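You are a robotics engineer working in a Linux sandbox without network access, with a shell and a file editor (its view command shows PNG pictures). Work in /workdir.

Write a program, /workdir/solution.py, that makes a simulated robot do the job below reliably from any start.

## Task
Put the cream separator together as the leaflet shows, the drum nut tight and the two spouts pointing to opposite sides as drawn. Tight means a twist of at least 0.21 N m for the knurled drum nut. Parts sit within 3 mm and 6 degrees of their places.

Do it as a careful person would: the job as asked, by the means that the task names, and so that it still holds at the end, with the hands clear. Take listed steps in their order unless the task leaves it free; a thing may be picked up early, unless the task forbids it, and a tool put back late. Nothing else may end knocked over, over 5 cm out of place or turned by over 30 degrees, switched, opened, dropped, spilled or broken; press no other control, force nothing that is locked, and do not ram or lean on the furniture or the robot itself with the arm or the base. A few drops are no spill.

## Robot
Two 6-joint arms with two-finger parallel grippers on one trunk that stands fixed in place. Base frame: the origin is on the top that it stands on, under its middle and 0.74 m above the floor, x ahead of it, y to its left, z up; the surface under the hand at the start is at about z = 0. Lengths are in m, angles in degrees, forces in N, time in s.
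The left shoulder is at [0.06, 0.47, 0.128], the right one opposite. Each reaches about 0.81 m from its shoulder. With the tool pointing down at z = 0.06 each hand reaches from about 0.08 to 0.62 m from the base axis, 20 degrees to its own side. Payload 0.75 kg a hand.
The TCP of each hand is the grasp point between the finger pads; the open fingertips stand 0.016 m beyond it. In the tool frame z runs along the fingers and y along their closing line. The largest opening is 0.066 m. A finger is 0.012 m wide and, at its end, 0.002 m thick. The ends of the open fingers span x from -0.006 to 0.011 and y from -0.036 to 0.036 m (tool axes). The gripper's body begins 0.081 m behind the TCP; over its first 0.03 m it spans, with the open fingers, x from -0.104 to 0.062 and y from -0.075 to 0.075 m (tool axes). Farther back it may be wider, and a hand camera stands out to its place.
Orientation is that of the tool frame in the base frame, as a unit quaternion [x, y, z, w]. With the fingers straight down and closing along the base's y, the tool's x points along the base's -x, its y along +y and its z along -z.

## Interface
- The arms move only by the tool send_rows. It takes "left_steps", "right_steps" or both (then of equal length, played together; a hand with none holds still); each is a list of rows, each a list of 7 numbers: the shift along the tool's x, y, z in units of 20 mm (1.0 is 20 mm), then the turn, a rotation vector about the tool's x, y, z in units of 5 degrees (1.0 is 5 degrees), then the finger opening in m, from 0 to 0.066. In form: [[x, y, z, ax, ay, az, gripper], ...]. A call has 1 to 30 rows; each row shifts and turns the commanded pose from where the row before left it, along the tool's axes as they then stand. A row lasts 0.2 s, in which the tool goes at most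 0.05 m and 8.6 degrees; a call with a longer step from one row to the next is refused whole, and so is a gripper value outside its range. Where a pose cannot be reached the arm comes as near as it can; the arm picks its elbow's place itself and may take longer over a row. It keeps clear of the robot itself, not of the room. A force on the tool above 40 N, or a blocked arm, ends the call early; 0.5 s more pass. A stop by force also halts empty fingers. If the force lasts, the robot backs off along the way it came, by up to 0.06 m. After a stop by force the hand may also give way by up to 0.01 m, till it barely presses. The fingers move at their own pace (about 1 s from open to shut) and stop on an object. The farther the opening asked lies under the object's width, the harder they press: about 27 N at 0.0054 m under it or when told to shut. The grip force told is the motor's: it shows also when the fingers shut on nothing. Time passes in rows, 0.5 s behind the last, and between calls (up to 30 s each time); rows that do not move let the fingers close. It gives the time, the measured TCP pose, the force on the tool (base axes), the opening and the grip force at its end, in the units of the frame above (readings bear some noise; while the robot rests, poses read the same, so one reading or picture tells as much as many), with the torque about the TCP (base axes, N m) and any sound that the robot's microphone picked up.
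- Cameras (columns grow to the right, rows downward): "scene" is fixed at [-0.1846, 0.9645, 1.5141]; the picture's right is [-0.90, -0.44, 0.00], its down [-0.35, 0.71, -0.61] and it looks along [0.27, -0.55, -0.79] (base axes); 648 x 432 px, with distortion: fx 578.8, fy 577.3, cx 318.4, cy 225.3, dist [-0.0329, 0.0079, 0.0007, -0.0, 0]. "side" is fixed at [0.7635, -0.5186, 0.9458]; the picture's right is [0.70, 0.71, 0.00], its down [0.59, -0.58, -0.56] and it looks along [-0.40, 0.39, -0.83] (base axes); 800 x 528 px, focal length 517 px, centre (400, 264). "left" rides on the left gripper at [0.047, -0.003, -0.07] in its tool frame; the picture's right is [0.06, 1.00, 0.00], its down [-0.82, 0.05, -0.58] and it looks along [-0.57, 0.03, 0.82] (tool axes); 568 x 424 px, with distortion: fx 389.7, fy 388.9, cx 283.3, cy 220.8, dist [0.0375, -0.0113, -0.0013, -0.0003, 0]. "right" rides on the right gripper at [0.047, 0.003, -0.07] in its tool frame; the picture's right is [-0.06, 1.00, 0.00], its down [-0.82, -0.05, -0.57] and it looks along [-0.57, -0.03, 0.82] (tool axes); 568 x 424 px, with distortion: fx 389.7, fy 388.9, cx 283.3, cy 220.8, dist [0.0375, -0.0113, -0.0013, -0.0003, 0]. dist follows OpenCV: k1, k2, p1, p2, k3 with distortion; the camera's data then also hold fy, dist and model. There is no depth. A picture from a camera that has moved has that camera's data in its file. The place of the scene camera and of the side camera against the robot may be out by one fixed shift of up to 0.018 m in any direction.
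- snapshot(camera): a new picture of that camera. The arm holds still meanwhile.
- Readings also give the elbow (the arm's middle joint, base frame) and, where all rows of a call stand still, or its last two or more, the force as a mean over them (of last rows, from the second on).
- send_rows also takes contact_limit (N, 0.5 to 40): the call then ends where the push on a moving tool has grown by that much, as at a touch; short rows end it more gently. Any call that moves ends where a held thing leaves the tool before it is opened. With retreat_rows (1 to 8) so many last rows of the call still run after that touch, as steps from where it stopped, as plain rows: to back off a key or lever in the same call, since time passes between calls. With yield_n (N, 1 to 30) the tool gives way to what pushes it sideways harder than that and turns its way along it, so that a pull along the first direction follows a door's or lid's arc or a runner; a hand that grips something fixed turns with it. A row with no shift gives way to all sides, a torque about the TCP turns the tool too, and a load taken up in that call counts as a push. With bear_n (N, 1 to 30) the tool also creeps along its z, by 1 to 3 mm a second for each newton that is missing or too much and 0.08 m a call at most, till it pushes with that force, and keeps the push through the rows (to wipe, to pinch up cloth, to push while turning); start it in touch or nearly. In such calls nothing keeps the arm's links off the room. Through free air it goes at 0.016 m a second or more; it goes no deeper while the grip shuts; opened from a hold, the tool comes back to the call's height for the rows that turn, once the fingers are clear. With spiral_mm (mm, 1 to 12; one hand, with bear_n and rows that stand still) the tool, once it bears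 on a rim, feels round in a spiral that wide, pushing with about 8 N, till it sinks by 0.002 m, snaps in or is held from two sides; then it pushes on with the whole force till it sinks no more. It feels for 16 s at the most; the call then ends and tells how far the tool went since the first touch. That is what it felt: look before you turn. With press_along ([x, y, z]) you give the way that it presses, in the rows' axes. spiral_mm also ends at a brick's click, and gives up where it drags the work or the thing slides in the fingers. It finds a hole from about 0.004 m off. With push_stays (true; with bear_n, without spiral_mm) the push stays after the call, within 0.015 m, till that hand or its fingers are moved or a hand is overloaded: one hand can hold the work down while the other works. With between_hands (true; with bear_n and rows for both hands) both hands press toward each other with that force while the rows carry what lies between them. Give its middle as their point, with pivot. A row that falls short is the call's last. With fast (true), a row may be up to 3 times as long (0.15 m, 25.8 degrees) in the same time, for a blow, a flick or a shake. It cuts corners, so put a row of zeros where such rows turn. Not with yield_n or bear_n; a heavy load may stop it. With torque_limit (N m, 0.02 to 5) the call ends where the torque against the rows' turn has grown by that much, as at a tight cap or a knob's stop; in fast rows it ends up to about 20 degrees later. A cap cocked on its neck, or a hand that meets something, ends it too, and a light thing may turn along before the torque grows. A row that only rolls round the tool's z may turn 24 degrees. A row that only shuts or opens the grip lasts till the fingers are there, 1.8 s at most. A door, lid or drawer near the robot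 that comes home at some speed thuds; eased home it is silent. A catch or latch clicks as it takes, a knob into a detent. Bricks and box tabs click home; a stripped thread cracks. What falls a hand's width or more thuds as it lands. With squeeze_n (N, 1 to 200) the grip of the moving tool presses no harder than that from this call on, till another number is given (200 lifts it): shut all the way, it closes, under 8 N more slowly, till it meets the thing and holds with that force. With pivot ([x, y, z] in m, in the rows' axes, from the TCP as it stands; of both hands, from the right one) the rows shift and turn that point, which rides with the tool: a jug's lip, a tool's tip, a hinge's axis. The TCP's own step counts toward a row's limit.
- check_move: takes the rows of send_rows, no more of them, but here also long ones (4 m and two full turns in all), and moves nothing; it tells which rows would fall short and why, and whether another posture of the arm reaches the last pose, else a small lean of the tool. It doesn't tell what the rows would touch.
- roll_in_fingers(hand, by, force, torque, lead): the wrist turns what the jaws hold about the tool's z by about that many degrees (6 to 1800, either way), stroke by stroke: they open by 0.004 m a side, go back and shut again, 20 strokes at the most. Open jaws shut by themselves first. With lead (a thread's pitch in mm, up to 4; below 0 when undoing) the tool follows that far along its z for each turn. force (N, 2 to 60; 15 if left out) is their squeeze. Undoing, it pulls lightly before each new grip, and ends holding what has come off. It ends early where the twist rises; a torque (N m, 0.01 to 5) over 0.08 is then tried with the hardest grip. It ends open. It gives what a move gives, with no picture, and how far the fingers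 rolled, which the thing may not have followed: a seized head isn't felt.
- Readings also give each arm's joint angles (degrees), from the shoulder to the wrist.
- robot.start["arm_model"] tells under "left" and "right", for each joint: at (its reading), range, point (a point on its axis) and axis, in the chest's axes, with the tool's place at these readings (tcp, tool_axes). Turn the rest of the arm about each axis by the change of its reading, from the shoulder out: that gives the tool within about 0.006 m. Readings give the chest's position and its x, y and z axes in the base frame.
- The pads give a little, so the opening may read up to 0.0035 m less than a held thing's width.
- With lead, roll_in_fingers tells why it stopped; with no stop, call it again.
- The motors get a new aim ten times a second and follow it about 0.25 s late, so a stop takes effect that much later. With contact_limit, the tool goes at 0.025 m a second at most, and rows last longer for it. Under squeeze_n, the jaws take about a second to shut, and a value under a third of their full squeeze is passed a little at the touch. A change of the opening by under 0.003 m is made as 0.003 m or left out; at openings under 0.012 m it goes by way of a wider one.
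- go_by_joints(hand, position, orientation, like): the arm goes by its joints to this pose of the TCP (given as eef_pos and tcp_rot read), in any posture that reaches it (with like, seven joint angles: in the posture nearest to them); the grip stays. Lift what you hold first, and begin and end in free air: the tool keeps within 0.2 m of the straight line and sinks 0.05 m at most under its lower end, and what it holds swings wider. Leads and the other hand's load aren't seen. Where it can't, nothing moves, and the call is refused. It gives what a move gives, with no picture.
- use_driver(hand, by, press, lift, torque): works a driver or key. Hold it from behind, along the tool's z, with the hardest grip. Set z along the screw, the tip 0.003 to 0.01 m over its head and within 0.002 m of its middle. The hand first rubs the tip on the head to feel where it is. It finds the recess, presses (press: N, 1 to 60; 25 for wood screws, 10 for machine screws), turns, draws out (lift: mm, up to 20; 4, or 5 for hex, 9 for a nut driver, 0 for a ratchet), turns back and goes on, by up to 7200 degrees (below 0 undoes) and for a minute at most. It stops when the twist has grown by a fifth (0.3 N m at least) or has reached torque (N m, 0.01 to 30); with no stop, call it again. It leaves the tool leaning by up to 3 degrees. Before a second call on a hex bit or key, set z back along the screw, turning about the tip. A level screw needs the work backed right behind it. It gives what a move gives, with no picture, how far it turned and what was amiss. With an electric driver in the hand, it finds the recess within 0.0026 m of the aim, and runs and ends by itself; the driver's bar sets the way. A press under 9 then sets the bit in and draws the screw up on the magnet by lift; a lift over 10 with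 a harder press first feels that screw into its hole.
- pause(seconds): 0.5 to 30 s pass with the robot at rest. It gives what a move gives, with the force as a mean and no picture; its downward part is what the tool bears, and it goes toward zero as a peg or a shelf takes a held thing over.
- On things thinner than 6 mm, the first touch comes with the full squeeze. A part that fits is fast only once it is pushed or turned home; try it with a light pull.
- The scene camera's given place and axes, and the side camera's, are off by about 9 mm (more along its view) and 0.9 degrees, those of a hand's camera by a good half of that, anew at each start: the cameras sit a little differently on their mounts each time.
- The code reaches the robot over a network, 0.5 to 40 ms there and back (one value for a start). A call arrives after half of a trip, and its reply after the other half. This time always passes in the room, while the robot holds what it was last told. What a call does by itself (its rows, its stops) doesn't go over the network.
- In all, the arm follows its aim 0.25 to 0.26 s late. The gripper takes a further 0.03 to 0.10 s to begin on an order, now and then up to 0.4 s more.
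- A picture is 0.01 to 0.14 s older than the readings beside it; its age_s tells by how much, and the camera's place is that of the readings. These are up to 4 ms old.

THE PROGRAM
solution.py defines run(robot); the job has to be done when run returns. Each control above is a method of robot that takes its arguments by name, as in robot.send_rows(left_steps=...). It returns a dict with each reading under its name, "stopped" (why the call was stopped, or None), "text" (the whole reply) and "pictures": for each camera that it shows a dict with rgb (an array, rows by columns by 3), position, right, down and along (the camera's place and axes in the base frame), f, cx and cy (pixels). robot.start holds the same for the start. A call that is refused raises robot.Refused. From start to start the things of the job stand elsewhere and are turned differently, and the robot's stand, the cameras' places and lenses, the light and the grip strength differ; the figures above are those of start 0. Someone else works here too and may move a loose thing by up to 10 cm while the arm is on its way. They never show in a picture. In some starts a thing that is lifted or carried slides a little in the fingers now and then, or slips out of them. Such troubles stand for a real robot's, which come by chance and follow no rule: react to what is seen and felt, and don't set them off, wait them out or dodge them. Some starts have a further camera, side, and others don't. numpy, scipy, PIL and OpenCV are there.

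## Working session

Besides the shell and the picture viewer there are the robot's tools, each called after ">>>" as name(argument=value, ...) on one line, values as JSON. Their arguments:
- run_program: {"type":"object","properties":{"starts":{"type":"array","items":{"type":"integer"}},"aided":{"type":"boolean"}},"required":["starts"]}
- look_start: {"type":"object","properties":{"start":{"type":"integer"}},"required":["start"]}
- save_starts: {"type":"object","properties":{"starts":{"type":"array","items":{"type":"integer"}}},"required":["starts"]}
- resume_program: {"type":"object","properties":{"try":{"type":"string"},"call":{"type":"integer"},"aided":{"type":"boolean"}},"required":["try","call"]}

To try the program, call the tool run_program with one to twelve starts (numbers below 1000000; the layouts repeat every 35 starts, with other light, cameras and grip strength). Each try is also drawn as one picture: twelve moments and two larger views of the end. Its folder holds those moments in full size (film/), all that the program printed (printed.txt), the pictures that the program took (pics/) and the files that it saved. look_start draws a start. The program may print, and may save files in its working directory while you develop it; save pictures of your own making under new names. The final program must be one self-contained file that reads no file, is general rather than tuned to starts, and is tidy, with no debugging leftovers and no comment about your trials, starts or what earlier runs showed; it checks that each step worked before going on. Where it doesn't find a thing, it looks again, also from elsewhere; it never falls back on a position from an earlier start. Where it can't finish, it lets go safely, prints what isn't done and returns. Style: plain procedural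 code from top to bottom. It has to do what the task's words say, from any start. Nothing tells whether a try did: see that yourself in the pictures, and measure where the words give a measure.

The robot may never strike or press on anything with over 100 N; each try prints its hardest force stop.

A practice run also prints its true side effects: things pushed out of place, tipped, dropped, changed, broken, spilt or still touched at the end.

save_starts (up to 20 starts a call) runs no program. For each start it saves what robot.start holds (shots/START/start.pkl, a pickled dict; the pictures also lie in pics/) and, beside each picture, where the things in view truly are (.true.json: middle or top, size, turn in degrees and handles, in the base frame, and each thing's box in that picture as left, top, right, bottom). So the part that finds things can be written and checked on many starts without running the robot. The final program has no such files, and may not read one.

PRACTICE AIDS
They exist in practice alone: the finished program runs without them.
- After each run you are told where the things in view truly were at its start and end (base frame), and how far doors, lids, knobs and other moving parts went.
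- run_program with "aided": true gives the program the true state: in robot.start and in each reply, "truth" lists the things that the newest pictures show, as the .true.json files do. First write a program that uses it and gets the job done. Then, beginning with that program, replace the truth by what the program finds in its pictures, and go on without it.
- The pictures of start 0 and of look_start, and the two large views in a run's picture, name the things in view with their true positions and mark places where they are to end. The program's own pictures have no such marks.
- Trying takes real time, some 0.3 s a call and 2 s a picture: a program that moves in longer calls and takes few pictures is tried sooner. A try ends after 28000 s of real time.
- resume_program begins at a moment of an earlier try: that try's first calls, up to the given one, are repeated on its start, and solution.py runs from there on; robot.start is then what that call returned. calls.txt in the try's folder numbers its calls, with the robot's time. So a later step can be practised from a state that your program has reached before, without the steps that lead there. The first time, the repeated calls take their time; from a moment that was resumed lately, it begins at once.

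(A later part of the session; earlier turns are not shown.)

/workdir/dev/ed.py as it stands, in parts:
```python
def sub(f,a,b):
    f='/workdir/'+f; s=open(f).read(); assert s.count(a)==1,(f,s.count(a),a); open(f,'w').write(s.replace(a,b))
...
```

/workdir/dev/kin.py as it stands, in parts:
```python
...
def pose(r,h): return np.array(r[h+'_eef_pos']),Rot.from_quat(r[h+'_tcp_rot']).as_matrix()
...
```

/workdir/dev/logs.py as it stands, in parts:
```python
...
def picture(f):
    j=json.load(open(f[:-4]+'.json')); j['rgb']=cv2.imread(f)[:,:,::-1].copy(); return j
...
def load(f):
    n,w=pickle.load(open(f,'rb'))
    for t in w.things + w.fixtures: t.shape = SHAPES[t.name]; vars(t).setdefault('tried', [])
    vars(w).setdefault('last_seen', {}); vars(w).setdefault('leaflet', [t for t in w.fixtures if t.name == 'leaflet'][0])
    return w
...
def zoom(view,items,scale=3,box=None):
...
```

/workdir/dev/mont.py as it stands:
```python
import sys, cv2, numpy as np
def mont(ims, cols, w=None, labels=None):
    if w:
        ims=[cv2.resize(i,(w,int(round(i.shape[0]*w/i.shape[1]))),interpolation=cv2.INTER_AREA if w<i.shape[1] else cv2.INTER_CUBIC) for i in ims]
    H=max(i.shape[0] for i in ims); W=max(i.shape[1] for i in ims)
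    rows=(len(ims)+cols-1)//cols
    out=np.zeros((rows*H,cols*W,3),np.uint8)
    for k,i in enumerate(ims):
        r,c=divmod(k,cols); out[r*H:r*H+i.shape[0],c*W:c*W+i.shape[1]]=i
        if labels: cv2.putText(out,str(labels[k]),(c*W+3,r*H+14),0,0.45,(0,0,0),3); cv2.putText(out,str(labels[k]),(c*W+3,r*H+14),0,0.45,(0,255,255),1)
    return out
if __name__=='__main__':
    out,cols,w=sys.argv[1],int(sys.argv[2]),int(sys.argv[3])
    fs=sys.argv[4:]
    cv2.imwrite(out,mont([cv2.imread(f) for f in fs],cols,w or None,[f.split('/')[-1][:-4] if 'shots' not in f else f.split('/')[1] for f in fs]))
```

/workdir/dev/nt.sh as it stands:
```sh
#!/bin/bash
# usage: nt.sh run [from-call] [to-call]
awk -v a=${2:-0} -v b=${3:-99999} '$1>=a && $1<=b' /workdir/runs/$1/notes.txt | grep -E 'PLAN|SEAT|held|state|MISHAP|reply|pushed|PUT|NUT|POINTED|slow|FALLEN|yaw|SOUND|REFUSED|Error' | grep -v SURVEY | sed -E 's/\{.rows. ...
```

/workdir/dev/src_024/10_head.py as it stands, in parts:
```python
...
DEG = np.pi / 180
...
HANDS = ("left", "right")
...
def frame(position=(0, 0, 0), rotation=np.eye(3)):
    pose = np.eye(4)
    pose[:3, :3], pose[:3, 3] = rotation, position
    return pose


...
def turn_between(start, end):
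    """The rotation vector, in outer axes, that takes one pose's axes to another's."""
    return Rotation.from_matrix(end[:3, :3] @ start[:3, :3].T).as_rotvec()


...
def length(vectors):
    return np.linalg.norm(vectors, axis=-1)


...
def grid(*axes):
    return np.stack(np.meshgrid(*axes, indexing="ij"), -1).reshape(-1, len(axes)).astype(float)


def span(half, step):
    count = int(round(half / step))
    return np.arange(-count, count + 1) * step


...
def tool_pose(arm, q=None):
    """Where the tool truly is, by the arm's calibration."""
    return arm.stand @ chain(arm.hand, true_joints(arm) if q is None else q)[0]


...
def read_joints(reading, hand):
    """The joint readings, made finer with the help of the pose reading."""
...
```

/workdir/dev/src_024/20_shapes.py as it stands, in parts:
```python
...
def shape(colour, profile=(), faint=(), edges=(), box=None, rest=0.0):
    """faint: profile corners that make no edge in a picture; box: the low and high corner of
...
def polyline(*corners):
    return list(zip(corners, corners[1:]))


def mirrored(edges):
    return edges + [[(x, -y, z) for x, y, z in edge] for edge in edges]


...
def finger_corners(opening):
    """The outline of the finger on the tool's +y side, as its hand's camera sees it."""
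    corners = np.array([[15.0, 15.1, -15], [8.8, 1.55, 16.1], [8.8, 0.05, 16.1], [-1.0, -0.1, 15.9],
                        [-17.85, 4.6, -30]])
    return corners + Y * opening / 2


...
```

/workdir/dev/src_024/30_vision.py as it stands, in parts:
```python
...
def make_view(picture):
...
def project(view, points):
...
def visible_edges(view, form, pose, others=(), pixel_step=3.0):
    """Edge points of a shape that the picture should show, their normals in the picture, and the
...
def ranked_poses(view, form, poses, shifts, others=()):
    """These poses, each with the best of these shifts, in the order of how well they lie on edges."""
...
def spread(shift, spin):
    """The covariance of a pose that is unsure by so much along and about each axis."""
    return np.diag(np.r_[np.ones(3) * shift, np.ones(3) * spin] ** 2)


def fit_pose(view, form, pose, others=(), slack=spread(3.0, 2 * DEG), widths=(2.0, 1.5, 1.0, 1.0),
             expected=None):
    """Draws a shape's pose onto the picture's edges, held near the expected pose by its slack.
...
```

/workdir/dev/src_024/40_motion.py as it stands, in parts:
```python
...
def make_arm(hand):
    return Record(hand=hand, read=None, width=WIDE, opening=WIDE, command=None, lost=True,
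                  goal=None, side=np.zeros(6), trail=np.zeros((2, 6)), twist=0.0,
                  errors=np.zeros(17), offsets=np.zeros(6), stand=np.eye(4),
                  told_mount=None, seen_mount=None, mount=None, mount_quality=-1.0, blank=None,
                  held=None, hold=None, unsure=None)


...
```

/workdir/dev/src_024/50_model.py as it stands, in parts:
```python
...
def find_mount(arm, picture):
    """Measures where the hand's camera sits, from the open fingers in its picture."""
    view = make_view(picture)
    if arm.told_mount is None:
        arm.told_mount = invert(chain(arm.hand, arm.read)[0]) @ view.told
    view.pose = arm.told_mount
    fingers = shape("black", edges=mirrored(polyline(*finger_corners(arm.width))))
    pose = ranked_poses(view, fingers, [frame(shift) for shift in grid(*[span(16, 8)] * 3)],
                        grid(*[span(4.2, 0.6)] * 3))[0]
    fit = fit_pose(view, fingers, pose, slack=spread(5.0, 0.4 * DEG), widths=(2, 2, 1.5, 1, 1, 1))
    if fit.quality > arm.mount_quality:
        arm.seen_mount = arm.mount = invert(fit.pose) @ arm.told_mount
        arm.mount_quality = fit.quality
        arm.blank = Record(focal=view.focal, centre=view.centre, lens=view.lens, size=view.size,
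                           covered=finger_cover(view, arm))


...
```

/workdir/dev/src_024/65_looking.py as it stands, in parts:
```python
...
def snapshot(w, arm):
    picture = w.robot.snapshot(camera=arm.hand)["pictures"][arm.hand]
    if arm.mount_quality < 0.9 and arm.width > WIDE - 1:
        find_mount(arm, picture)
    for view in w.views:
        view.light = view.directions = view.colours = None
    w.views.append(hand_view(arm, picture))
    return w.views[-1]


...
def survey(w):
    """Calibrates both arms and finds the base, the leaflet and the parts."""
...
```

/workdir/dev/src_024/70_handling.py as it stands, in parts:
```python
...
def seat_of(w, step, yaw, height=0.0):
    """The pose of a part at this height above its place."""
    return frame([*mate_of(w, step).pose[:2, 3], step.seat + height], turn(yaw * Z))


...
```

View /workdir/dev/v/a.png

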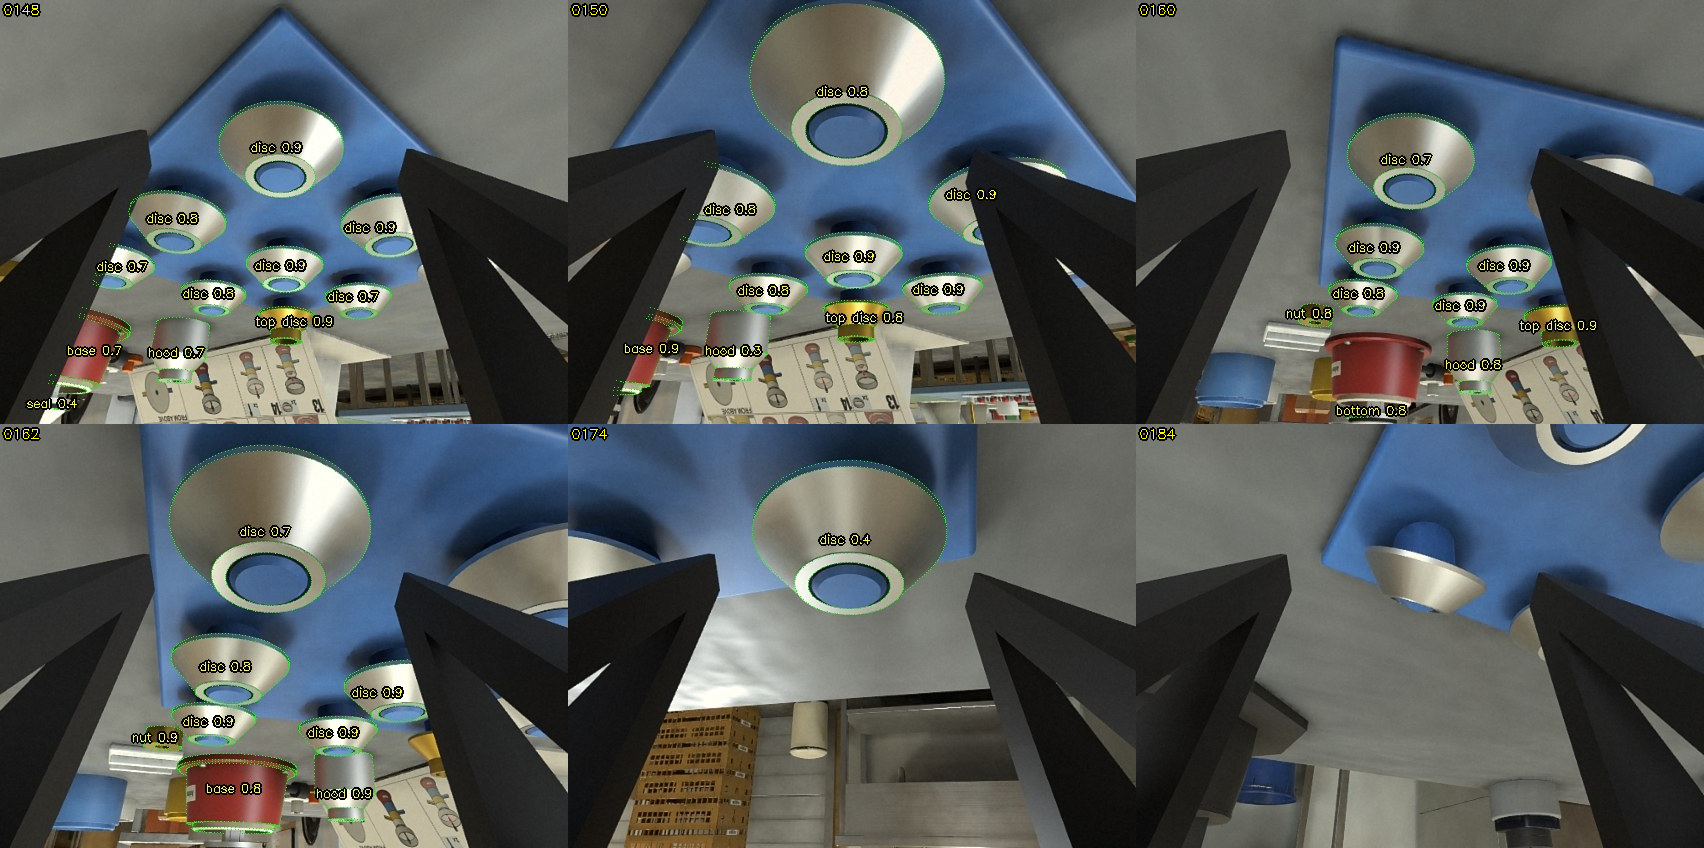

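```bash
cd /workdir && cat > /tmp/q.py <<'EOF'
import sys; sys.path.insert(0,'/workdir/dev')
from logs import *
for d in sorted(glob.glob('/workdir/runs/02[0234]_start*')):
    f=glob.glob(d+'/ck/*survey.pkl')
    if not f: continue
    w=load(f[0]); s=d[-11:]
    for a in w.arms.values(): s+=f'  {a.hand[0]} q{a.mount_quality:.2f} {(a.seen_mount-a.told_mount)[:3,3].round(1)} {(turn_between(a.told_mount,a.seen_mount)/DEG).round(1)}'
    if min(a.mount_quality for a in w.arms.values())<0.85 or '024' in d: print(s)
EOF
python /tmp/q.py; ls runs/024_start54/ runs/024_start54/pics | head -20
```

```text
024_start53  l q0.98 [ 13.7   4.1 -10.2] [ 0.   0.4 -0.1]  r q0.99 [ 0.1 -0.   6.1] [0.5 0.6 0.2]
024_start54  l q0.86 [-2.   6.   3.7] [0.6 0.1 0.9]  r q0.99 [ 4.8  3.6 -6.8] [ 0.3  0.1 -0. ]
024_start55  l q1.00 [-4.8  0.4  4. ] [-0.4  0.1  0.2]  r q1.00 [-1.4  3.1 -1.6] [-0.1 -0.4 -0.3]
024_start56  l q0.98 [ 6.   0.7 -8.3] [ 0.1  0.5 -0.2]  r q0.97 [-3.4  0.6  7.3] [ 0.8 -0.5 -0. ]
024_start57  l q0.97 [-0.   0.1  1.2] [-0.6  0.1  0.4]  r q0.97 [-0.9 -3.   0.5] [ 0.1 -0.2  0.1]
024_start58  l q0.99 [ 0.4  5.4 -7.7] [-0.6  0.1 -0.4]  r q0.97 [ 1.3  1.  -6.9] [0.3 0.1 0.1]
024_start59  l q0.98 [ 4.3 -0.9 -5.8] [ 0.1 -0.1  0.5]  r q1.00 [-0.2  0.2 -6.8] [ 0.4 -0.1  0.2]
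024_start60  l q0.99 [-2.9 -2.6  2.8] [-0.   0.2 -0.3]  r q1.00 [ 7.6  2.9 -5.3] [ 0.1  0.5 -0.5]
024_start61  l q0.98 [3.7 2.  7.2] [ 0.   0.3 -0.7]  r q1.00 [-3.9  0.2  4. ] [ 0.3 -0.   0.1]
024_start62  l q1.00 [-2.2 -2.7  6.2] [ 0.  -0.1  0.1]  r q0.98 [ 8.1  1.9 -9.1] [-0.   0.   0.3]
024_start64  l q1.00 [-2.5 -4.3 -2.6] [-0.1  0.4 -0. ]  r q0.94 [4.6 7.5 0.8] [ 0.1  0.2 -0.4]
024_start65  l q1.00 [ 0.2 -0.1 -3.2] [-0.2  0.2  0.2]  r q1.00 [-2.4 -3.8  2.3] [-0.   0.   0.2]
runs/024_start54/:
calls.txt
ck
film
film.png
log.pkl
notes.txt
ov
pics
printed.txt
solution.py
vw

runs/024_start54/pics:
000_left.json
000_left.png
000_right.json
000_right.png
000_scene.json
000_scene.png
```

```bash
cd /workdir && cat > /tmp/q.py <<'EOF'
import sys; sys.path.insert(0,'/workdir/dev')
from logs import *
w=load(glob.glob('/workdir/runs/024_start54/ck/*survey.pkl')[0]); arm=w.arms['left']
fingers = shape("black", edges=mirrored(polyline(*finger_corners(66))))
ims=[]
for n in ['000']+[f'{v.n:03d}' for v in w.views if v.arm is arm][:12]+['148']:
    f=glob.glob(f'/workdir/runs/024_start54/pics/{n}_left.png') or sorted(glob.glob('/workdir/runs/024_start54/pics/*_left.png'))
    view=make_view(picture('/workdir/runs/024_start54/pics/000_left.png'))
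    if n!='000': view.rgb=cv2.imread(f'/workdir/runs/024_start54/vw/{int(n):04d}.png')[:,:,::-1].copy()
    view.pose=arm.told_mount
    ranked = ranked_poses(view, fingers, [frame(shift) for shift in grid(*[span(16, 8)] * 3)], grid(*[span(4.2, 0.6)] * 3))
    fits=[fit_pose(view, fingers, pose, slack=spread(5.0, 0.4 * DEG), widths=(2, 2, 1.5, 1, 1, 1)) for pose in ranked[:5]]
    print(n,[(round(f.quality,2),(-f.pose[:3,3]).round(1).tolist()) for f in fits[:4]])
    if n in('000','148'): 
        view.pose=arm.seen_mount; px=project(view,visible_edges(view,fingers,frame())[0]); ims.append(zoom(view,[(px,(0,255,0)),(fits[0].pixels,(0,0,255))],2,(0,0,568,424)))
cv2.imwrite('/workdir/dev/v/a.png',np.hstack(ims))
print(len([v for v in w.views if v.arm is arm]))
EOF
python /tmp/q.py; sed -n '/^def ranked_poses/,/^def colour_maps/p' src/30_vision.py | head -120
```

```text
000 [(np.float64(0.86), [-1.9, 4.6, 3.9]), (np.float64(0.86), [-1.9, 4.6, 3.9]), (np.float64(0.73), [-2.0, 4.2, 3.1]), (np.float64(0.99), [1.7, 1.1, -6.8])]
009 [(np.float64(0.85), [-1.9, 4.6, 3.9]), (np.float64(0.85), [-1.9, 4.6, 3.9]), (np.float64(0.85), [-1.9, 4.6, 3.9]), (np.float64(0.68), [1.0, 1.8, -4.7])]
011 [(np.float64(0.85), [-1.9, 4.6, 3.9]), (np.float64(0.72), [-1.9, 4.3, 3.3]), (np.float64(0.85), [-1.9, 4.6, 3.9]), (np.float64(0.99), [1.7, 1.1, -6.8])]
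013 [(np.float64(0.65), [2.9, 2.2, -10.7]), (np.float64(0.98), [1.7, 1.1, -6.7]), (np.float64(0.68), [1.0, 1.8, -4.7]), (np.float64(0.72), [-1.8, 4.5, 3.8])]
031 [(np.float64(0.85), [-1.9, 4.6, 3.9]), (np.float64(1.0), [1.7, 1.1, -6.8]), (np.float64(0.85), [-1.9, 4.6, 3.9]), (np.float64(0.68), [0.9, 1.9, -4.5])]
033 [(np.float64(0.86), [-1.9, 4.6, 3.9]), (np.float64(0.63), [3.7, 2.9, -13.0]), (np.float64(0.86), [-1.9, 4.6, 3.9]), (np.float64(1.0), [1.7, 1.1, -6.8])]
035 [(np.float64(0.82), [-1.8, 4.6, 3.9]), (np.float64(1.0), [1.7, 1.1, -6.8]), (np.float64(0.69), [1.0, 1.8, -4.7]), (np.float64(1.0), [1.7, 1.1, -6.8])]
059 [(np.float64(0.66), [3.4, 2.7, -12.1]), (np.float64(0.82), [-1.9, 4.6, 4.0]), (np.float64(0.73), [-2.3, -1.2, 1.8]), (np.float64(0.64), [4.0, 3.2, -13.9])]
061 [(np.float64(0.86), [-1.8, 4.6, 3.9]), (np.float64(0.63), [3.4, 2.7, -12.2]), (np.float64(0.86), [-1.8, 4.6, 3.9]), (np.float64(1.0), [1.7, 1.1, -6.8])]
063 [(np.float64(0.86), [-1.9, 4.6, 3.9]), (np.float64(0.69), [1.0, 1.8, -4.8]), (np.float64(0.86), [-1.9, 4.6, 3.9]), (np.float64(1.0), [1.7, 1.1, -6.8])]
065 [(np.float64(0.86), [-1.9, 4.6, 3.9]), (np.float64(0.86), [-1.9, 4.6, 3.9]), (np.float64(0.63), [3.4, 2.7, -12.1]), (np.float64(0.86), [-1.9, 4.6, 3.9])]
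067 [(np.float64(0.82), [-1.9, 4.6, 4.0]), (np.float64(1.0), [1.7, 1.1, -6.8]), (np.float64(1.0), [1.7, 1.1, -6.7]), (np.float64(0.69), [1.0, 1.8, -4.7])]
148 [(np.float64(0.86), [-1.9, 4.6, 3.9]), (np.float64(0.86), [-1.9, 4.6, 3.9]), (np.float64(0.86), [-1.9, 4.6, 3.9]), (np.float64(0.69), [2.9, 2.2, -10.5])]
11
def ranked_poses(view, form, poses, shifts, others=()):
    """These poses, each with the best of these shifts, in the order of how well they lie on edges."""
    ranked = []
    for pose in poses:
        points, normals, _ = visible_edges(view, form, pose, others, 6.0)
        every = len(points) // 100 + 1
        scores = edge_scores(view, points[::every], normals[::every], shifts) if len(points) >= 10 else None
        ranked.append((0.0, pose) if scores is None else (scores.max(), moved(pose, shifts[scores.argmax()])))
    return [pose for _, pose in sorted(ranked, key=lambda entry: -entry[0])]


def sight_shifts(view, pose, across, along):
    """A grid of shifts across and along the line of sight, about a pixel and a half apart."""
    ray = pose[:3, 3] - view.pose[:3, 3]
    step = max(1.5 * length(ray) / view.focal[0], across / 14)
    side = unit(np.cross(ray, view.pose[:3, 1]))
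    axes = np.array([side, np.cross(unit(ray), side), unit(ray)])
    return grid(span(across, step), span(across, step), span(along, 4 * step)) @ axes


def find_edges(view, pixels, normals, width):
    """For each pixel, the offset along its normal to the most likely edge, and that edge's strength."""
    if view.light is None:
        view.light = cv2.GaussianBlur((view.rgb / np.float32(255)) ** 2.2, (0, 0), 0.6)
    offsets = span(np.ceil(2.5 * width) + 1, 0.5)
    line = pixels[:, None] + offsets[:, None] * normals[:, None]
    beside = (normals[:, ::-1] * [1, -1])[:, None]
    colours = sum(cv2.remap(view.light, (line + k * beside).astype(np.float32), None, cv2.INTER_LINEAR,
                            borderMode=cv2.BORDER_REPLICATE) for k in (-1, 0, 1)) / 3
    change = length(colours[:, 2:] - colours[:, :-2])
    before, middle, after = change[:, :-2], change[:, 1:-1], change[:, 2:]
    offsets, strength = offsets[2:-2], 30 * middle / (colours[:, 2:-2].mean(2) + 0.002) ** 0.77
    merit = ((middle >= after) & (middle > before)) * np.sqrt(strength) * np.exp(-0.5 * (offsets / width) ** 2)
    pick = np.arange(len(pixels)), merit.argmax(1)
    a, b, c = before[pick], middle[pick], after[pick]
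    fine = np.clip(0.25 * (a - c) / np.minimum(a - 2 * b + c, -1e-6), -0.5, 0.5)
    return offsets[pick[1]] + fine, strength[pick] * (merit[pick] > 0)


def spread(shift, spin):
    """The covariance of a pose that is unsure by so much along and about each axis."""
    return np.diag(np.r_[np.ones(3) * shift, np.ones(3) * spin] ** 2)


def fit_pose(view, form, pose, others=(), slack=spread(3.0, 2 * DEG), widths=(2.0, 1.5, 1.0, 1.0),
             expected=None):
    """Draws a shape's pose onto the picture's edges, held near the expected pose by its slack.
    Gives None if too little of it is in sight."""
    start = pose if expected is None else expected
    stiffness = np.linalg.inv(slack)
    for index, width in enumerate(widths):
        if index % 2 == 0:
            points, normals, share = visible_edges(view, form, pose, others)
            if len(points) < 20:
                return None
            own = local(pose, points)
        points = carry(pose, own)
        offsets, strength = find_edges(view, project(view, points), normals, width)
        weights = 2 * np.clip((strength - 2) / 8, 0, 1) / (1 + (offsets / (0.7 * width)) ** 2) ** 2
        shift = np.einsum("ni,nij->nj", normals, pixel_motion(view, points))
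        rows = np.c_[shift, np.cross(points - pose[:3, 3], shift)]
        if len(form.profile):                  # a turn about its own axis does not show
            rows[:, 3:] -= np.outer(rows[:, 3:] @ pose[:3, 2], pose[:3, 2])
        information, pull = rows.T @ (rows * weights[:, None]), rows.T @ (weights * offsets)
        back = np.r_[start[:3, 3] - pose[:3, 3], turn_between(pose, start)]
        step = np.linalg.solve(information + stiffness, pull + stiffness @ back)
        pose = moved(pose, step[:3], step[3:])
    rest = np.linalg.solve(information + stiffness / 30, pull - information @ step)
    matched = (np.abs(offsets - rows @ step) < np.maximum(0.8, 0.25 * length(shift))) & (strength > 3)
    return Record(pose=pose, unbiased=moved(pose, rest[:3], rest[3:]), information=information, share=share,
                  pixels=project(view, carry(pose, own)), normals=normals, matched=matched, quality=matched.mean())
```

View /workdir/dev/v/a.png

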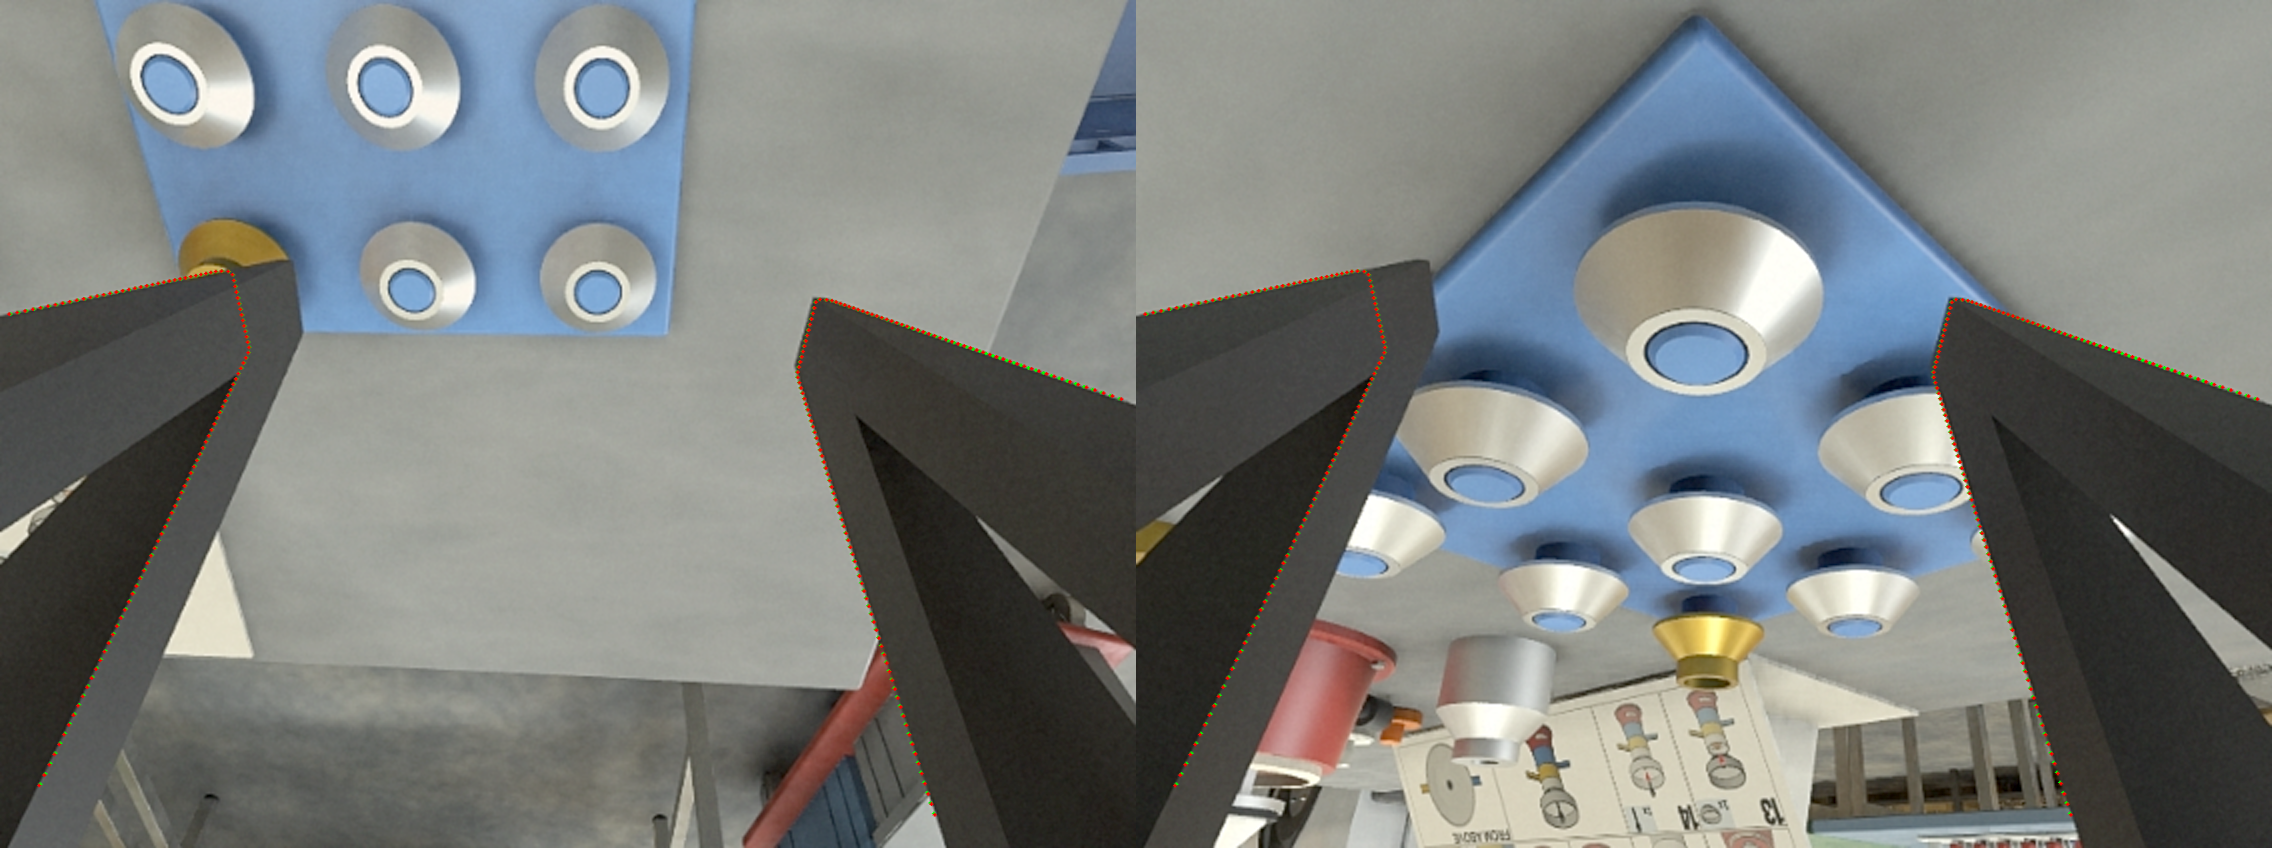

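```bash
cd /workdir && python - <<'EOF'
import sys; sys.path.insert(0,'/workdir/dev')
from ed import *
sub('src/50_model.py','''    pose = ranked_poses(view, fingers, [frame(shift) for shift in grid(*[span(16, 8)] * 3)],
                        grid(*[span(4.2, 0.6)] * 3))[0]
    fit = fit_pose(view, fingers, pose, slack=spread(5.0, 0.4 * DEG), widths=(2, 2, 1.5, 1, 1, 1))
''','''    poses = ranked_poses(view, fingers, [frame(shift) for shift in grid(*[span(20, 8)] * 3)],
                         grid(*[span(4.2, 0.6)] * 3))
    fits = [fit_pose(view, fingers, pose, (), spread(5.0, 0.4 * DEG), (3, 3, 2, 2, 1.5, 1, 1, 1)) for pose in poses[:30]]
    fit = max(filter(None, fits), key=lambda fit: fit.quality)
''')
sub('src/50_model.py','span(20, 8)','span(16, 8)')
sub('src/65_looking.py','arm.mount_quality < 0.9 and','arm.mount_quality < 0.93 and')
EOF
cat > /tmp/q.py <<'EOF'
import sys; sys.path.insert(0,'/workdir/dev')
from logs import *
out=[]; t=time.process_time()
for d in sorted(glob.glob('/workdir/runs/02[234]_start*')+glob.glob('/workdir/shots/*')):
    if 'shots' in d: S=pickle.load(open(d+'/start.pkl','rb')); pics=S['pictures']; w=None
    else:
        S=pickle.load(open(d+'/log.pkl','rb'))[0]['r']; pics={h:picture(f'{d}/pics/000_{h}.png') for h in HANDS}; w=load(glob.glob(d+'/ck/*survey.pkl')[0])
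    for h in HANDS:
        a=make_arm(h); a.read=read_joints(S,h); a.width=1000*S[h+'_gripper_width']; find_mount(a,pics[h])
        dd=0 if w is None else length((a.seen_mount-w.arms[h].seen_mount)[:3,3]); out.append((a.mount_quality,dd,*(a.seen_mount-a.told_mount)[:3,3]))
        if a.mount_quality<.95 or dd>.4: print(d[-12:],h,round(a.mount_quality,2),round(dd,2))
out=np.array(out); print(len(out),out.min(0),out.max(0),out.std(0),(time.process_time()-t)/len(out))
EOF
python /tmp/q.py
```

```text
Traceback (most recent call last):
  File "/tmp/q.py", line 7, in <module>
    S=pickle.load(open(d+'/log.pkl','rb'))[0]['r']; pics={h:picture(f'{d}/pics/000_{h}.png') for h in HANDS}; w=load(glob.glob(d+'/ck/*survey.pkl')[0])
                                                                                                                     ~~~~~~~~~~~~~~~~~~~~~~~~~~~~~~^^^
IndexError: list index out of range
```

```bash
cd /workdir && sed -i "s#w=load(glob.glob(d+'/ck/\*survey.pkl')\[0\])#w=([load(f) for f in glob.glob(d+'/ck/*survey.pkl')]+[None])[0]#" /tmp/q.py && python /tmp/q.py
```

```text
/024_start54 left 0.99 12.71
/024_start64 right 0.94 0.0
kdir/shots/1 right 0.95 0
dir/shots/14 right 0.95 0
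142 [  0.94   0.   -10.95 -12.11 -13.55] [ 1.   12.71 13.67  7.5  13.61] [0.01 1.06 4.64 3.1  4.91] 1.0636933392605634
```

```bash
cd /workdir && W=190 dev/nt.sh 024_start61 128 160; awk '$1>=154 && $1<=380' runs/024_start61/notes.txt | grep -E 'FALLEN|PLAN|MISHAP' | sed -E 's/ +/ /g' | cut -c1-140 | awk '{c++; if (c<14 || $1>340) print}'
```

```text
129 256 SEAT distributor 0.8 91 [0.4 0.1 91.4] lean [-0.1 -0.3] mate [0.1 -0.0]
129 256 PLAN disc standing [227. 366. 21.] lean 0 ('left', '', 'tilt', 21, 'place', -58, 'cost', 3.0)
144 285 held left q 0.8 share 0.8 change [-0.1 0.0 -0.5] [-0.0 0.4 0.0] fit-hold [-0.0 0.1 0.1] lean [1.0 -1.1] w 50.2
147 294 reply send_rows stopped in row 8 (left hand): the held thing left the tool; the commanded pose is now the measured one
147 294 MISHAP stopped in row 8 (left hand): the held thing left the tool
152 300 SEAT disc False 95.0 [0.5 0.5 95.] lean [0. 0.] mate [0.2 0.4]
154 303 SEAT disc False 95.0 [0.2 0.4 95.] lean [0. 0.] mate [0.2 0.4]
154 303 MISHAP the disc does not sit in its place
156 306 FALLEN? disc 156 0
158 329 FALLEN? disc 158 0
160 351 FALLEN? disc 160 0
160 351 PLAN disc standing [241. 286. 21.] lean 0 ('left', '', 'tilt', 21, 'place', -58, 'cost', 2.7)
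154 303 MISHAP the disc does not sit in its place
156 306 FALLEN? disc 156 0 cpu 21.12
158 329 FALLEN? disc 158 0 cpu 17.77
160 351 FALLEN? disc 160 0 cpu 12.53
160 351 PLAN disc standing [241. 286. 21.] lean 0 ('left', '', 'tilt', 21, 'place', -58, 'cost', 2.7) cpu 0.25
189 414 FALLEN? disc 189 0 cpu 17.37
191 433 FALLEN? disc 191 0 cpu 17.4
193 452 FALLEN? disc 193 0 cpu 19.67
193 452 PLAN disc standing [255. 208. 21.] lean 0 ('left', '', 'tilt', 21, 'place', -58, 'cost', 2.7) cpu 0.28
217 513 FALLEN? disc 217 0 cpu 17.71
219 532 FALLEN? disc 219 0 cpu 19.03
221 554 FALLEN? disc 221 0 cpu 16.82
221 554 PLAN disc standing [305. 380. 21.] lean 0 ('left', '', 'tilt', 21, 'place', -58, 'cost', 3.0) cpu 0.28
361 1026 FALLEN? disc 361 0 cpu 22.26
363 1050 FALLEN? disc 363 0 cpu 18.9
365 1071 FALLEN? disc 365 0 cpu 19.93
367 1093 FALLEN? disc 367 0 cpu 13.79
369 1110 FALLEN? disc 369 0 cpu 20.32
371 1132 FALLEN? disc 371 0 cpu 20.37
373 1158 FALLEN? disc 373 0 cpu 19.15
376 1181 FALLEN? disc 376 0 cpu 23.05
378 1207 FALLEN? disc 378 5 [ 586. -244. 15.] [ 0.03 0.01 -1. ] q0.70 cpu 21.72
380 1231 FALLEN? disc 380 1 [ 586. -244. 15.] [ 0.01 0.01 -1. ] q0.71 cpu 14.58
380 1231 FALLEN disc [ 586. -244.25 15.18] lean [0.46 0.63] axis [ 0.01 0.01 -1. ] low -0.01
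380 1231 PLAN disc loose [ 586. -244. 15.] lean 179 None cpu 0.0
380 1231 PLAN disc loose [ 586. -244. 15.] lean 179 ('right', 'ASIDE', 'tilt', -133, 'place', 0, 'cost', 32.0) cpu 0.79
```

```bash
cd /workdir && cat > dev/calls.py <<'EOF'
import pickle,sys
L=pickle.load(open(f'/workdir/runs/{sys.argv[1]}/log.pkl','rb')); h=sys.argv[2]
for l in L:
    if int(sys.argv[3])<=l['n']<=int(sys.argv[4]) and l['r']:
        r=l['r']; a=l['args']
        if h+'_eef_pos' in r: print(l['n'],l['name'][:9],len(a.get(h+'_steps',[])),{k:v for k,v in a.items() if 'steps' not in k and 'along' not in k and l['name']=='send_rows'} or '',r['t'],[round(1000*x,1) for x in r[h+'_eef_pos']],'F',r[h+'_force'],'w',round(1000*r[h+'_gripper_width'],1),r[h+'_grip_force'],(r['stopped'] or '')[:60])
        else: print(l['n'],l['name'],a)
EOF
python dev/calls.py 024_start61 left 136 150; awk '$1>=136 && $1<=150' runs/024_start61/notes.txt | grep -vE 'view' | cut -c1-200; python - <<'EOF'
import pickle,numpy as np
L=pickle.load(open('/workdir/runs/024_start61/log.pkl','rb'))
np.set_printoptions(precision=2,suppress=True)
for n in (145,146,147):
    l=[l for l in L if l['n']==n][0]; print(n, np.array(l['args'].get('left_steps',[[0]*7]))[:,:3].T*20)
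EOF
cd runs/024_start61/ov; python /workdir/dev/mont.py /workdir/dev/v/a.png 3 500 0144.jpg 0152.jpg 0378.jpg
```

```text
136 snapshot {'camera': 'left'}
137 send_rows 9  271.7 [222.5, 361.1, 36.8] F [-1.6, -1.5, 5.6] w 66.0 0.1 
138 send_rows 7  273.6 [225.6, 361.0, 36.0] F [-1.1, -0.3, 4.5] w 66.0 0.1 
139 send_rows 7  275.5 [224.6, 360.9, 36.2] F [-1.2, -0.1, 4.7] w 66.0 0.1 
140 send_rows 7  277.4 [224.7, 360.8, 35.7] F [-1.7, -1.0, 4.8] w 66.0 0.1 
141 send_rows 1 {'squeeze_n': 14} 279.2 [224.2, 361.0, 35.1] F [-1.1, 1.7, 10.0] w 50.2 12.4 
142 send_rows 7  281.1 [223.5, 354.1, 69.4] F [1.8, -1.3, -5.3] w 50.2 12.1 
143 send_rows 15  284.7 [353.3, -26.4, 199.4] F [-7.2, 12.0, -4.8] w 50.2 12.4 
144 snapshot {'camera': 'left'}
145 send_rows 15  289.3 [363.7, -21.3, 150.1] F [0.9, -3.4, 9.5] w 49.5 12.6 
146 send_rows 8  291.9 [362.0, -21.1, 149.2] F [-0.5, -1.6, 5.0] w 45.1 12.4 
147 send_rows 8  294.0 [360.5, -16.7, 145.1] F [-2.0, 0.1, 0.5] w 32.8 0.1 stopped in row 8 (left hand): the held thing left the tool; 
148 send_rows 1 {'squeeze_n': 200} 295.3 [361.0, -16.4, 145.1] F [1.2, -2.5, 0.2] w 64.9 0.1 
149 send_rows 9  297.6 [362.0, -14.5, 209.2] F [-1.7, 2.5, -5.1] w 64.9 0.1 
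150 go_by_joi 0  298.4 [362.3, -14.3, 209.7] F [-1.6, 2.6, -1.3] w 64.9 0.0 
140 277   settle 3 first [-2.38  0.31  3.85] end [-0.17 -0.12  2.77] [ 0.4  -0.14  0.31]
141 279   fingers (0, 14) width 50.2 force 12.4
142 281 CHECKPOINT hold3 cpu 43 10:11:27 MB 275
144 285   held left q 0.84 share 0.87 change [-0.1   0.05 -0.57] [-0.04  0.49  0.02] fit-hold [-0.06  0.11  0.12] lean [ 1.03 -1.11] w 50.2
147 294   reply send_rows stopped in row 8 (left hand): the held thing left the tool; the commanded pose is now the measured one
147 294 MISHAP stopped in row 8 (left hand): the held thing left the tool
147 294 CHECKPOINT mishap cpu 44 10:12:41 MB 275
148 295   fingers (65,) width 64.9 force 0.1
145 [[ -1.85  -5.92   1.3    0.33   1.52   4.18   4.33   4.33  16.17   0.76
    0.24   1.41   1.12   0.29   0.  ]
 [ -2.41  14.59   2.71   0.71   0.25  -8.8    0.65   0.6    1.84   0.09
    5.96   0.5    0.4    0.11   0.  ]
 [  4.86 -30.21  -1.57  -0.41   3.3    8.38   9.43   9.43  38.28   1.65
    1.09   3.26   2.58   0.67   0.  ]]
146 [[-11.48  -5.18   0.33   3.87  13.92   1.1    0.28   0.  ]
 [  3.06 -12.13  -0.43   5.72   2.55   0.39   0.11   0.  ]
 [ -8.56 -37.05  -1.65   8.01  33.48   2.59   0.67   0.  ]]
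147 [[ -9.16  -8.46   0.14   7.48  11.92   1.09   0.28   0.  ]
 [  2.17 -10.47  -0.26   5.41   2.16   0.37   0.1    0.  ]
 [-10.5  -33.38  -1.72  10.1   29.46   2.6    0.67   0.  ]]
```

View /workdir/dev/v/a.png

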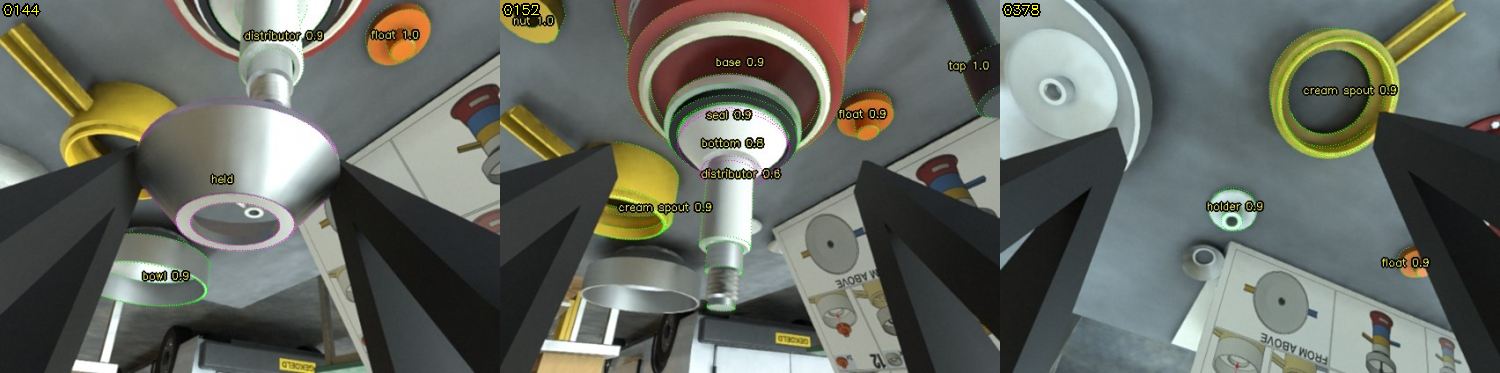

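```bash
cd /workdir && cat > /tmp/q.py <<'EOF'
import sys; sys.path.insert(0,'/workdir/dev')
from logs import *
L=pickle.load(open('/workdir/runs/024_start61/log.pkl','rb'))
w=load('/workdir/runs/024_start61/ck/0147_mishap.pkl'); arm=w.working; step=w.plan.step
print('trail',arm.trail/DEG)
for l in L:
    if 143<=l['n']<=147 and l['name']=='send_rows':
        arm.read=read_joints(l['r'],'left'); p=tool_pose(arm)@arm.hold; print(l['n'],(p-seat_of(w,step,0))[:3,3],p[:2,2]/DEG,arm.read/DEG)
w0=load('/workdir/runs/024_start61/ck/0129_done3.pkl'); print(w0.arms['left'].trail/DEG)
w0=load('/workdir/runs/024_start61/ck/0142_hold3.pkl'); print(w0.arms['left'].trail/DEG)
EOF
python /tmp/q.py; for s in 53 55 56 57 58 59 60 61 62 64 65; do echo -n "$s: "; awk '/PLAN/{p=$4} /held (left|right)/{h=1} /settle/{if(h&&p=="disc"){print}; h=0}' runs/024_start$s/notes.txt | sed -E 's/.*settle ([0-9]) first \[ *([^]]*)\].*/\1(\2)/; s/ +/ /g; s/(\.[0-9])[0-9]/\1/g' | tr '\n' ' '; echo; done
```

```text
trail [[ 0.26 -0.12  0.55 -0.57 -1.49 -0.26]
 [ 0.72  0.28  1.49  0.16 -0.96  0.43]]
143 [-4.24 -8.78 88.52] [ 1.03 -1.11] [-58.11  31.49  52.13  -3.91  75.71   0.2 ]
145 [ 5.25 -4.52 39.28] [-0.71  0.93] [-57.24  29.43  65.67  -3.4   61.59  -0.03]
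146 [ 3.54 -4.18 38.33] [-0.1   0.58] [-57.26  29.64  65.33  -3.74  62.33  -0.03]
147 [ 1.96  0.53 34.29] [ 0.33 -0.31] [-57.18  29.38  66.3   -3.63  62.6   -0.05]
[[ 0.12  0.05 -0.18  0.01 -0.11  0.27]
 [ 0.17 -0.17 -0.01  0.09 -0.25  0.01]]
[[-0.01  0.3  -0.09 -0.95 -2.   -0.09]
 [ 0.75  1.54  0.51  0.05 -0.71  0.87]]
53: 1(-1.4 -1. 0.1) 4(3.0 -1.0 5.0) 5(0.6 -0.3 2.4) 4(-0.4 -1.0 0.9) 3(0.7 1.0 -2.0) 1(0.8 -0.2 0.7) 5(1.3 -0.6 2.4) 2(-0.1 -0.8 -3.5) 4(1.5 -1.7 2.6) 
55: 3(0.9 0.5 -1.1) 4(0.7 0.1 2.2) 2(1.3 -0.2 1.9) 0(0.2 -0.1 0.8) 1(1.6 0.8 1.7) 0(0.3 0.1 0. ) 1(-0.7 0.9 0.1) 0(0.0 0.1 0.8 ) 2(-0.2 -0.9 2.1) 
56: 5(1.5 -1.7 1.5) 4(2.7 -0.7 -0.1) 1(2.1 1.0 -1.7) 5(1.9 -1.0 0.6) 1(-0.2 -2.0 0.2) 1(0.2 -0.4 3.5) 2(0.8 0.8 -0.1) 4(1.5 -1.6 1.3) 
57: 1(-0.5 -0.3 0.2) 1(-0.3 -0.5 0.9) 1(-1.0 0.9 1.2) 0(-0.3 0.0 1.6) 2(-0.6 -0.4 1.6) 1(-0.7 -0.0 1.2) 0(-0.0 -0.4 -1.2) 0(-0.2 0.3 0.6) 
58: 5(2.5 1.4 1.2) 0(-0.3 -0.1 1.8) 4(0.1 0.6 -3.0) 1(-0.2 -0.2 2.5 ) 4(2.4 0.1 -0.2) 1(0.6 -0.7 -0.0) 1(0.6 0.2 2.6) 2(1.3 -1.3 0.0) 5(0.8 -1.1 -1.1) 
59: 0(0.3 -0.3 1.4) 0(-0.3 -0.0 0.2) 1(0.3 -0.8 2.0) 2(0.0 0.6 0.3) 0(-0.1 -0.0 0.3) 2(1.4 0.7 1.1) 1(0.6 -0.2 1.1) 0(-0.0 0.2 0.6) 
60: 5(1.7 0.2 5.6) 0(0.2 0.3 -0.9 ) 0(0.1 -0.0 -1.5) 2(0.9 -0.8 6.9) 2(0.4 -1.9 2.1) 2(0.4 -0.3 2.2) 1(0.4 0.0 2.0) 5(0.7 -0.2 0.8) 
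61: 3(-1.8 3.6 -2.0) 5(0.3 -1.1 0.0) 3(-0.2 -1.4 -1.3) 1(-0.7 0.4 3.5) 4(-0.0 -1.2 1.3) 3(-0.2 -1.2 0.1) 0(0.2 -0.1 0.3) 5(-0.7 0.0 -3.2) 3(-1.3 1.6 3.4) 
62: 3(-0.8 -0.8 0.7) 2(-1.1 -1.5 -2.4) 5(1.0 1.4 -0.1) 5(-0.7 0.7 2.2) 5(0.7 0.1 -0.1) 5(-0.5 -0.4 1.5) 1(0.7 -0.7 3.0) 1(1.3 0.5 0.9) 3(1.2 0.2 1.2) 
64: 2(-3.4 -1.9 -1.1) 3(-0.8 -0.4 0.3) 4(0.6 0.7 0.1) 3(-0.7 -1.0 -0.9 ) 3(2.3 0.2 -1.4) 0(0.2 0.1 1.8 ) 5(-0.5 0.4 0.0) 0(-0.3 -0.1 0.0) 
65: 4(1.7 1.1 0.9) 3(1.3 0.4 3.9) 1(0.5 -0.9 -0.2 ) 5(1.4 -1.0 1.6 ) 3(1.1 0.5 -1.1) 2(0.1 -1.9 7.2) 1(-0.4 -1.5 2.8) 1(1.0 -1.8 1.7) 
```

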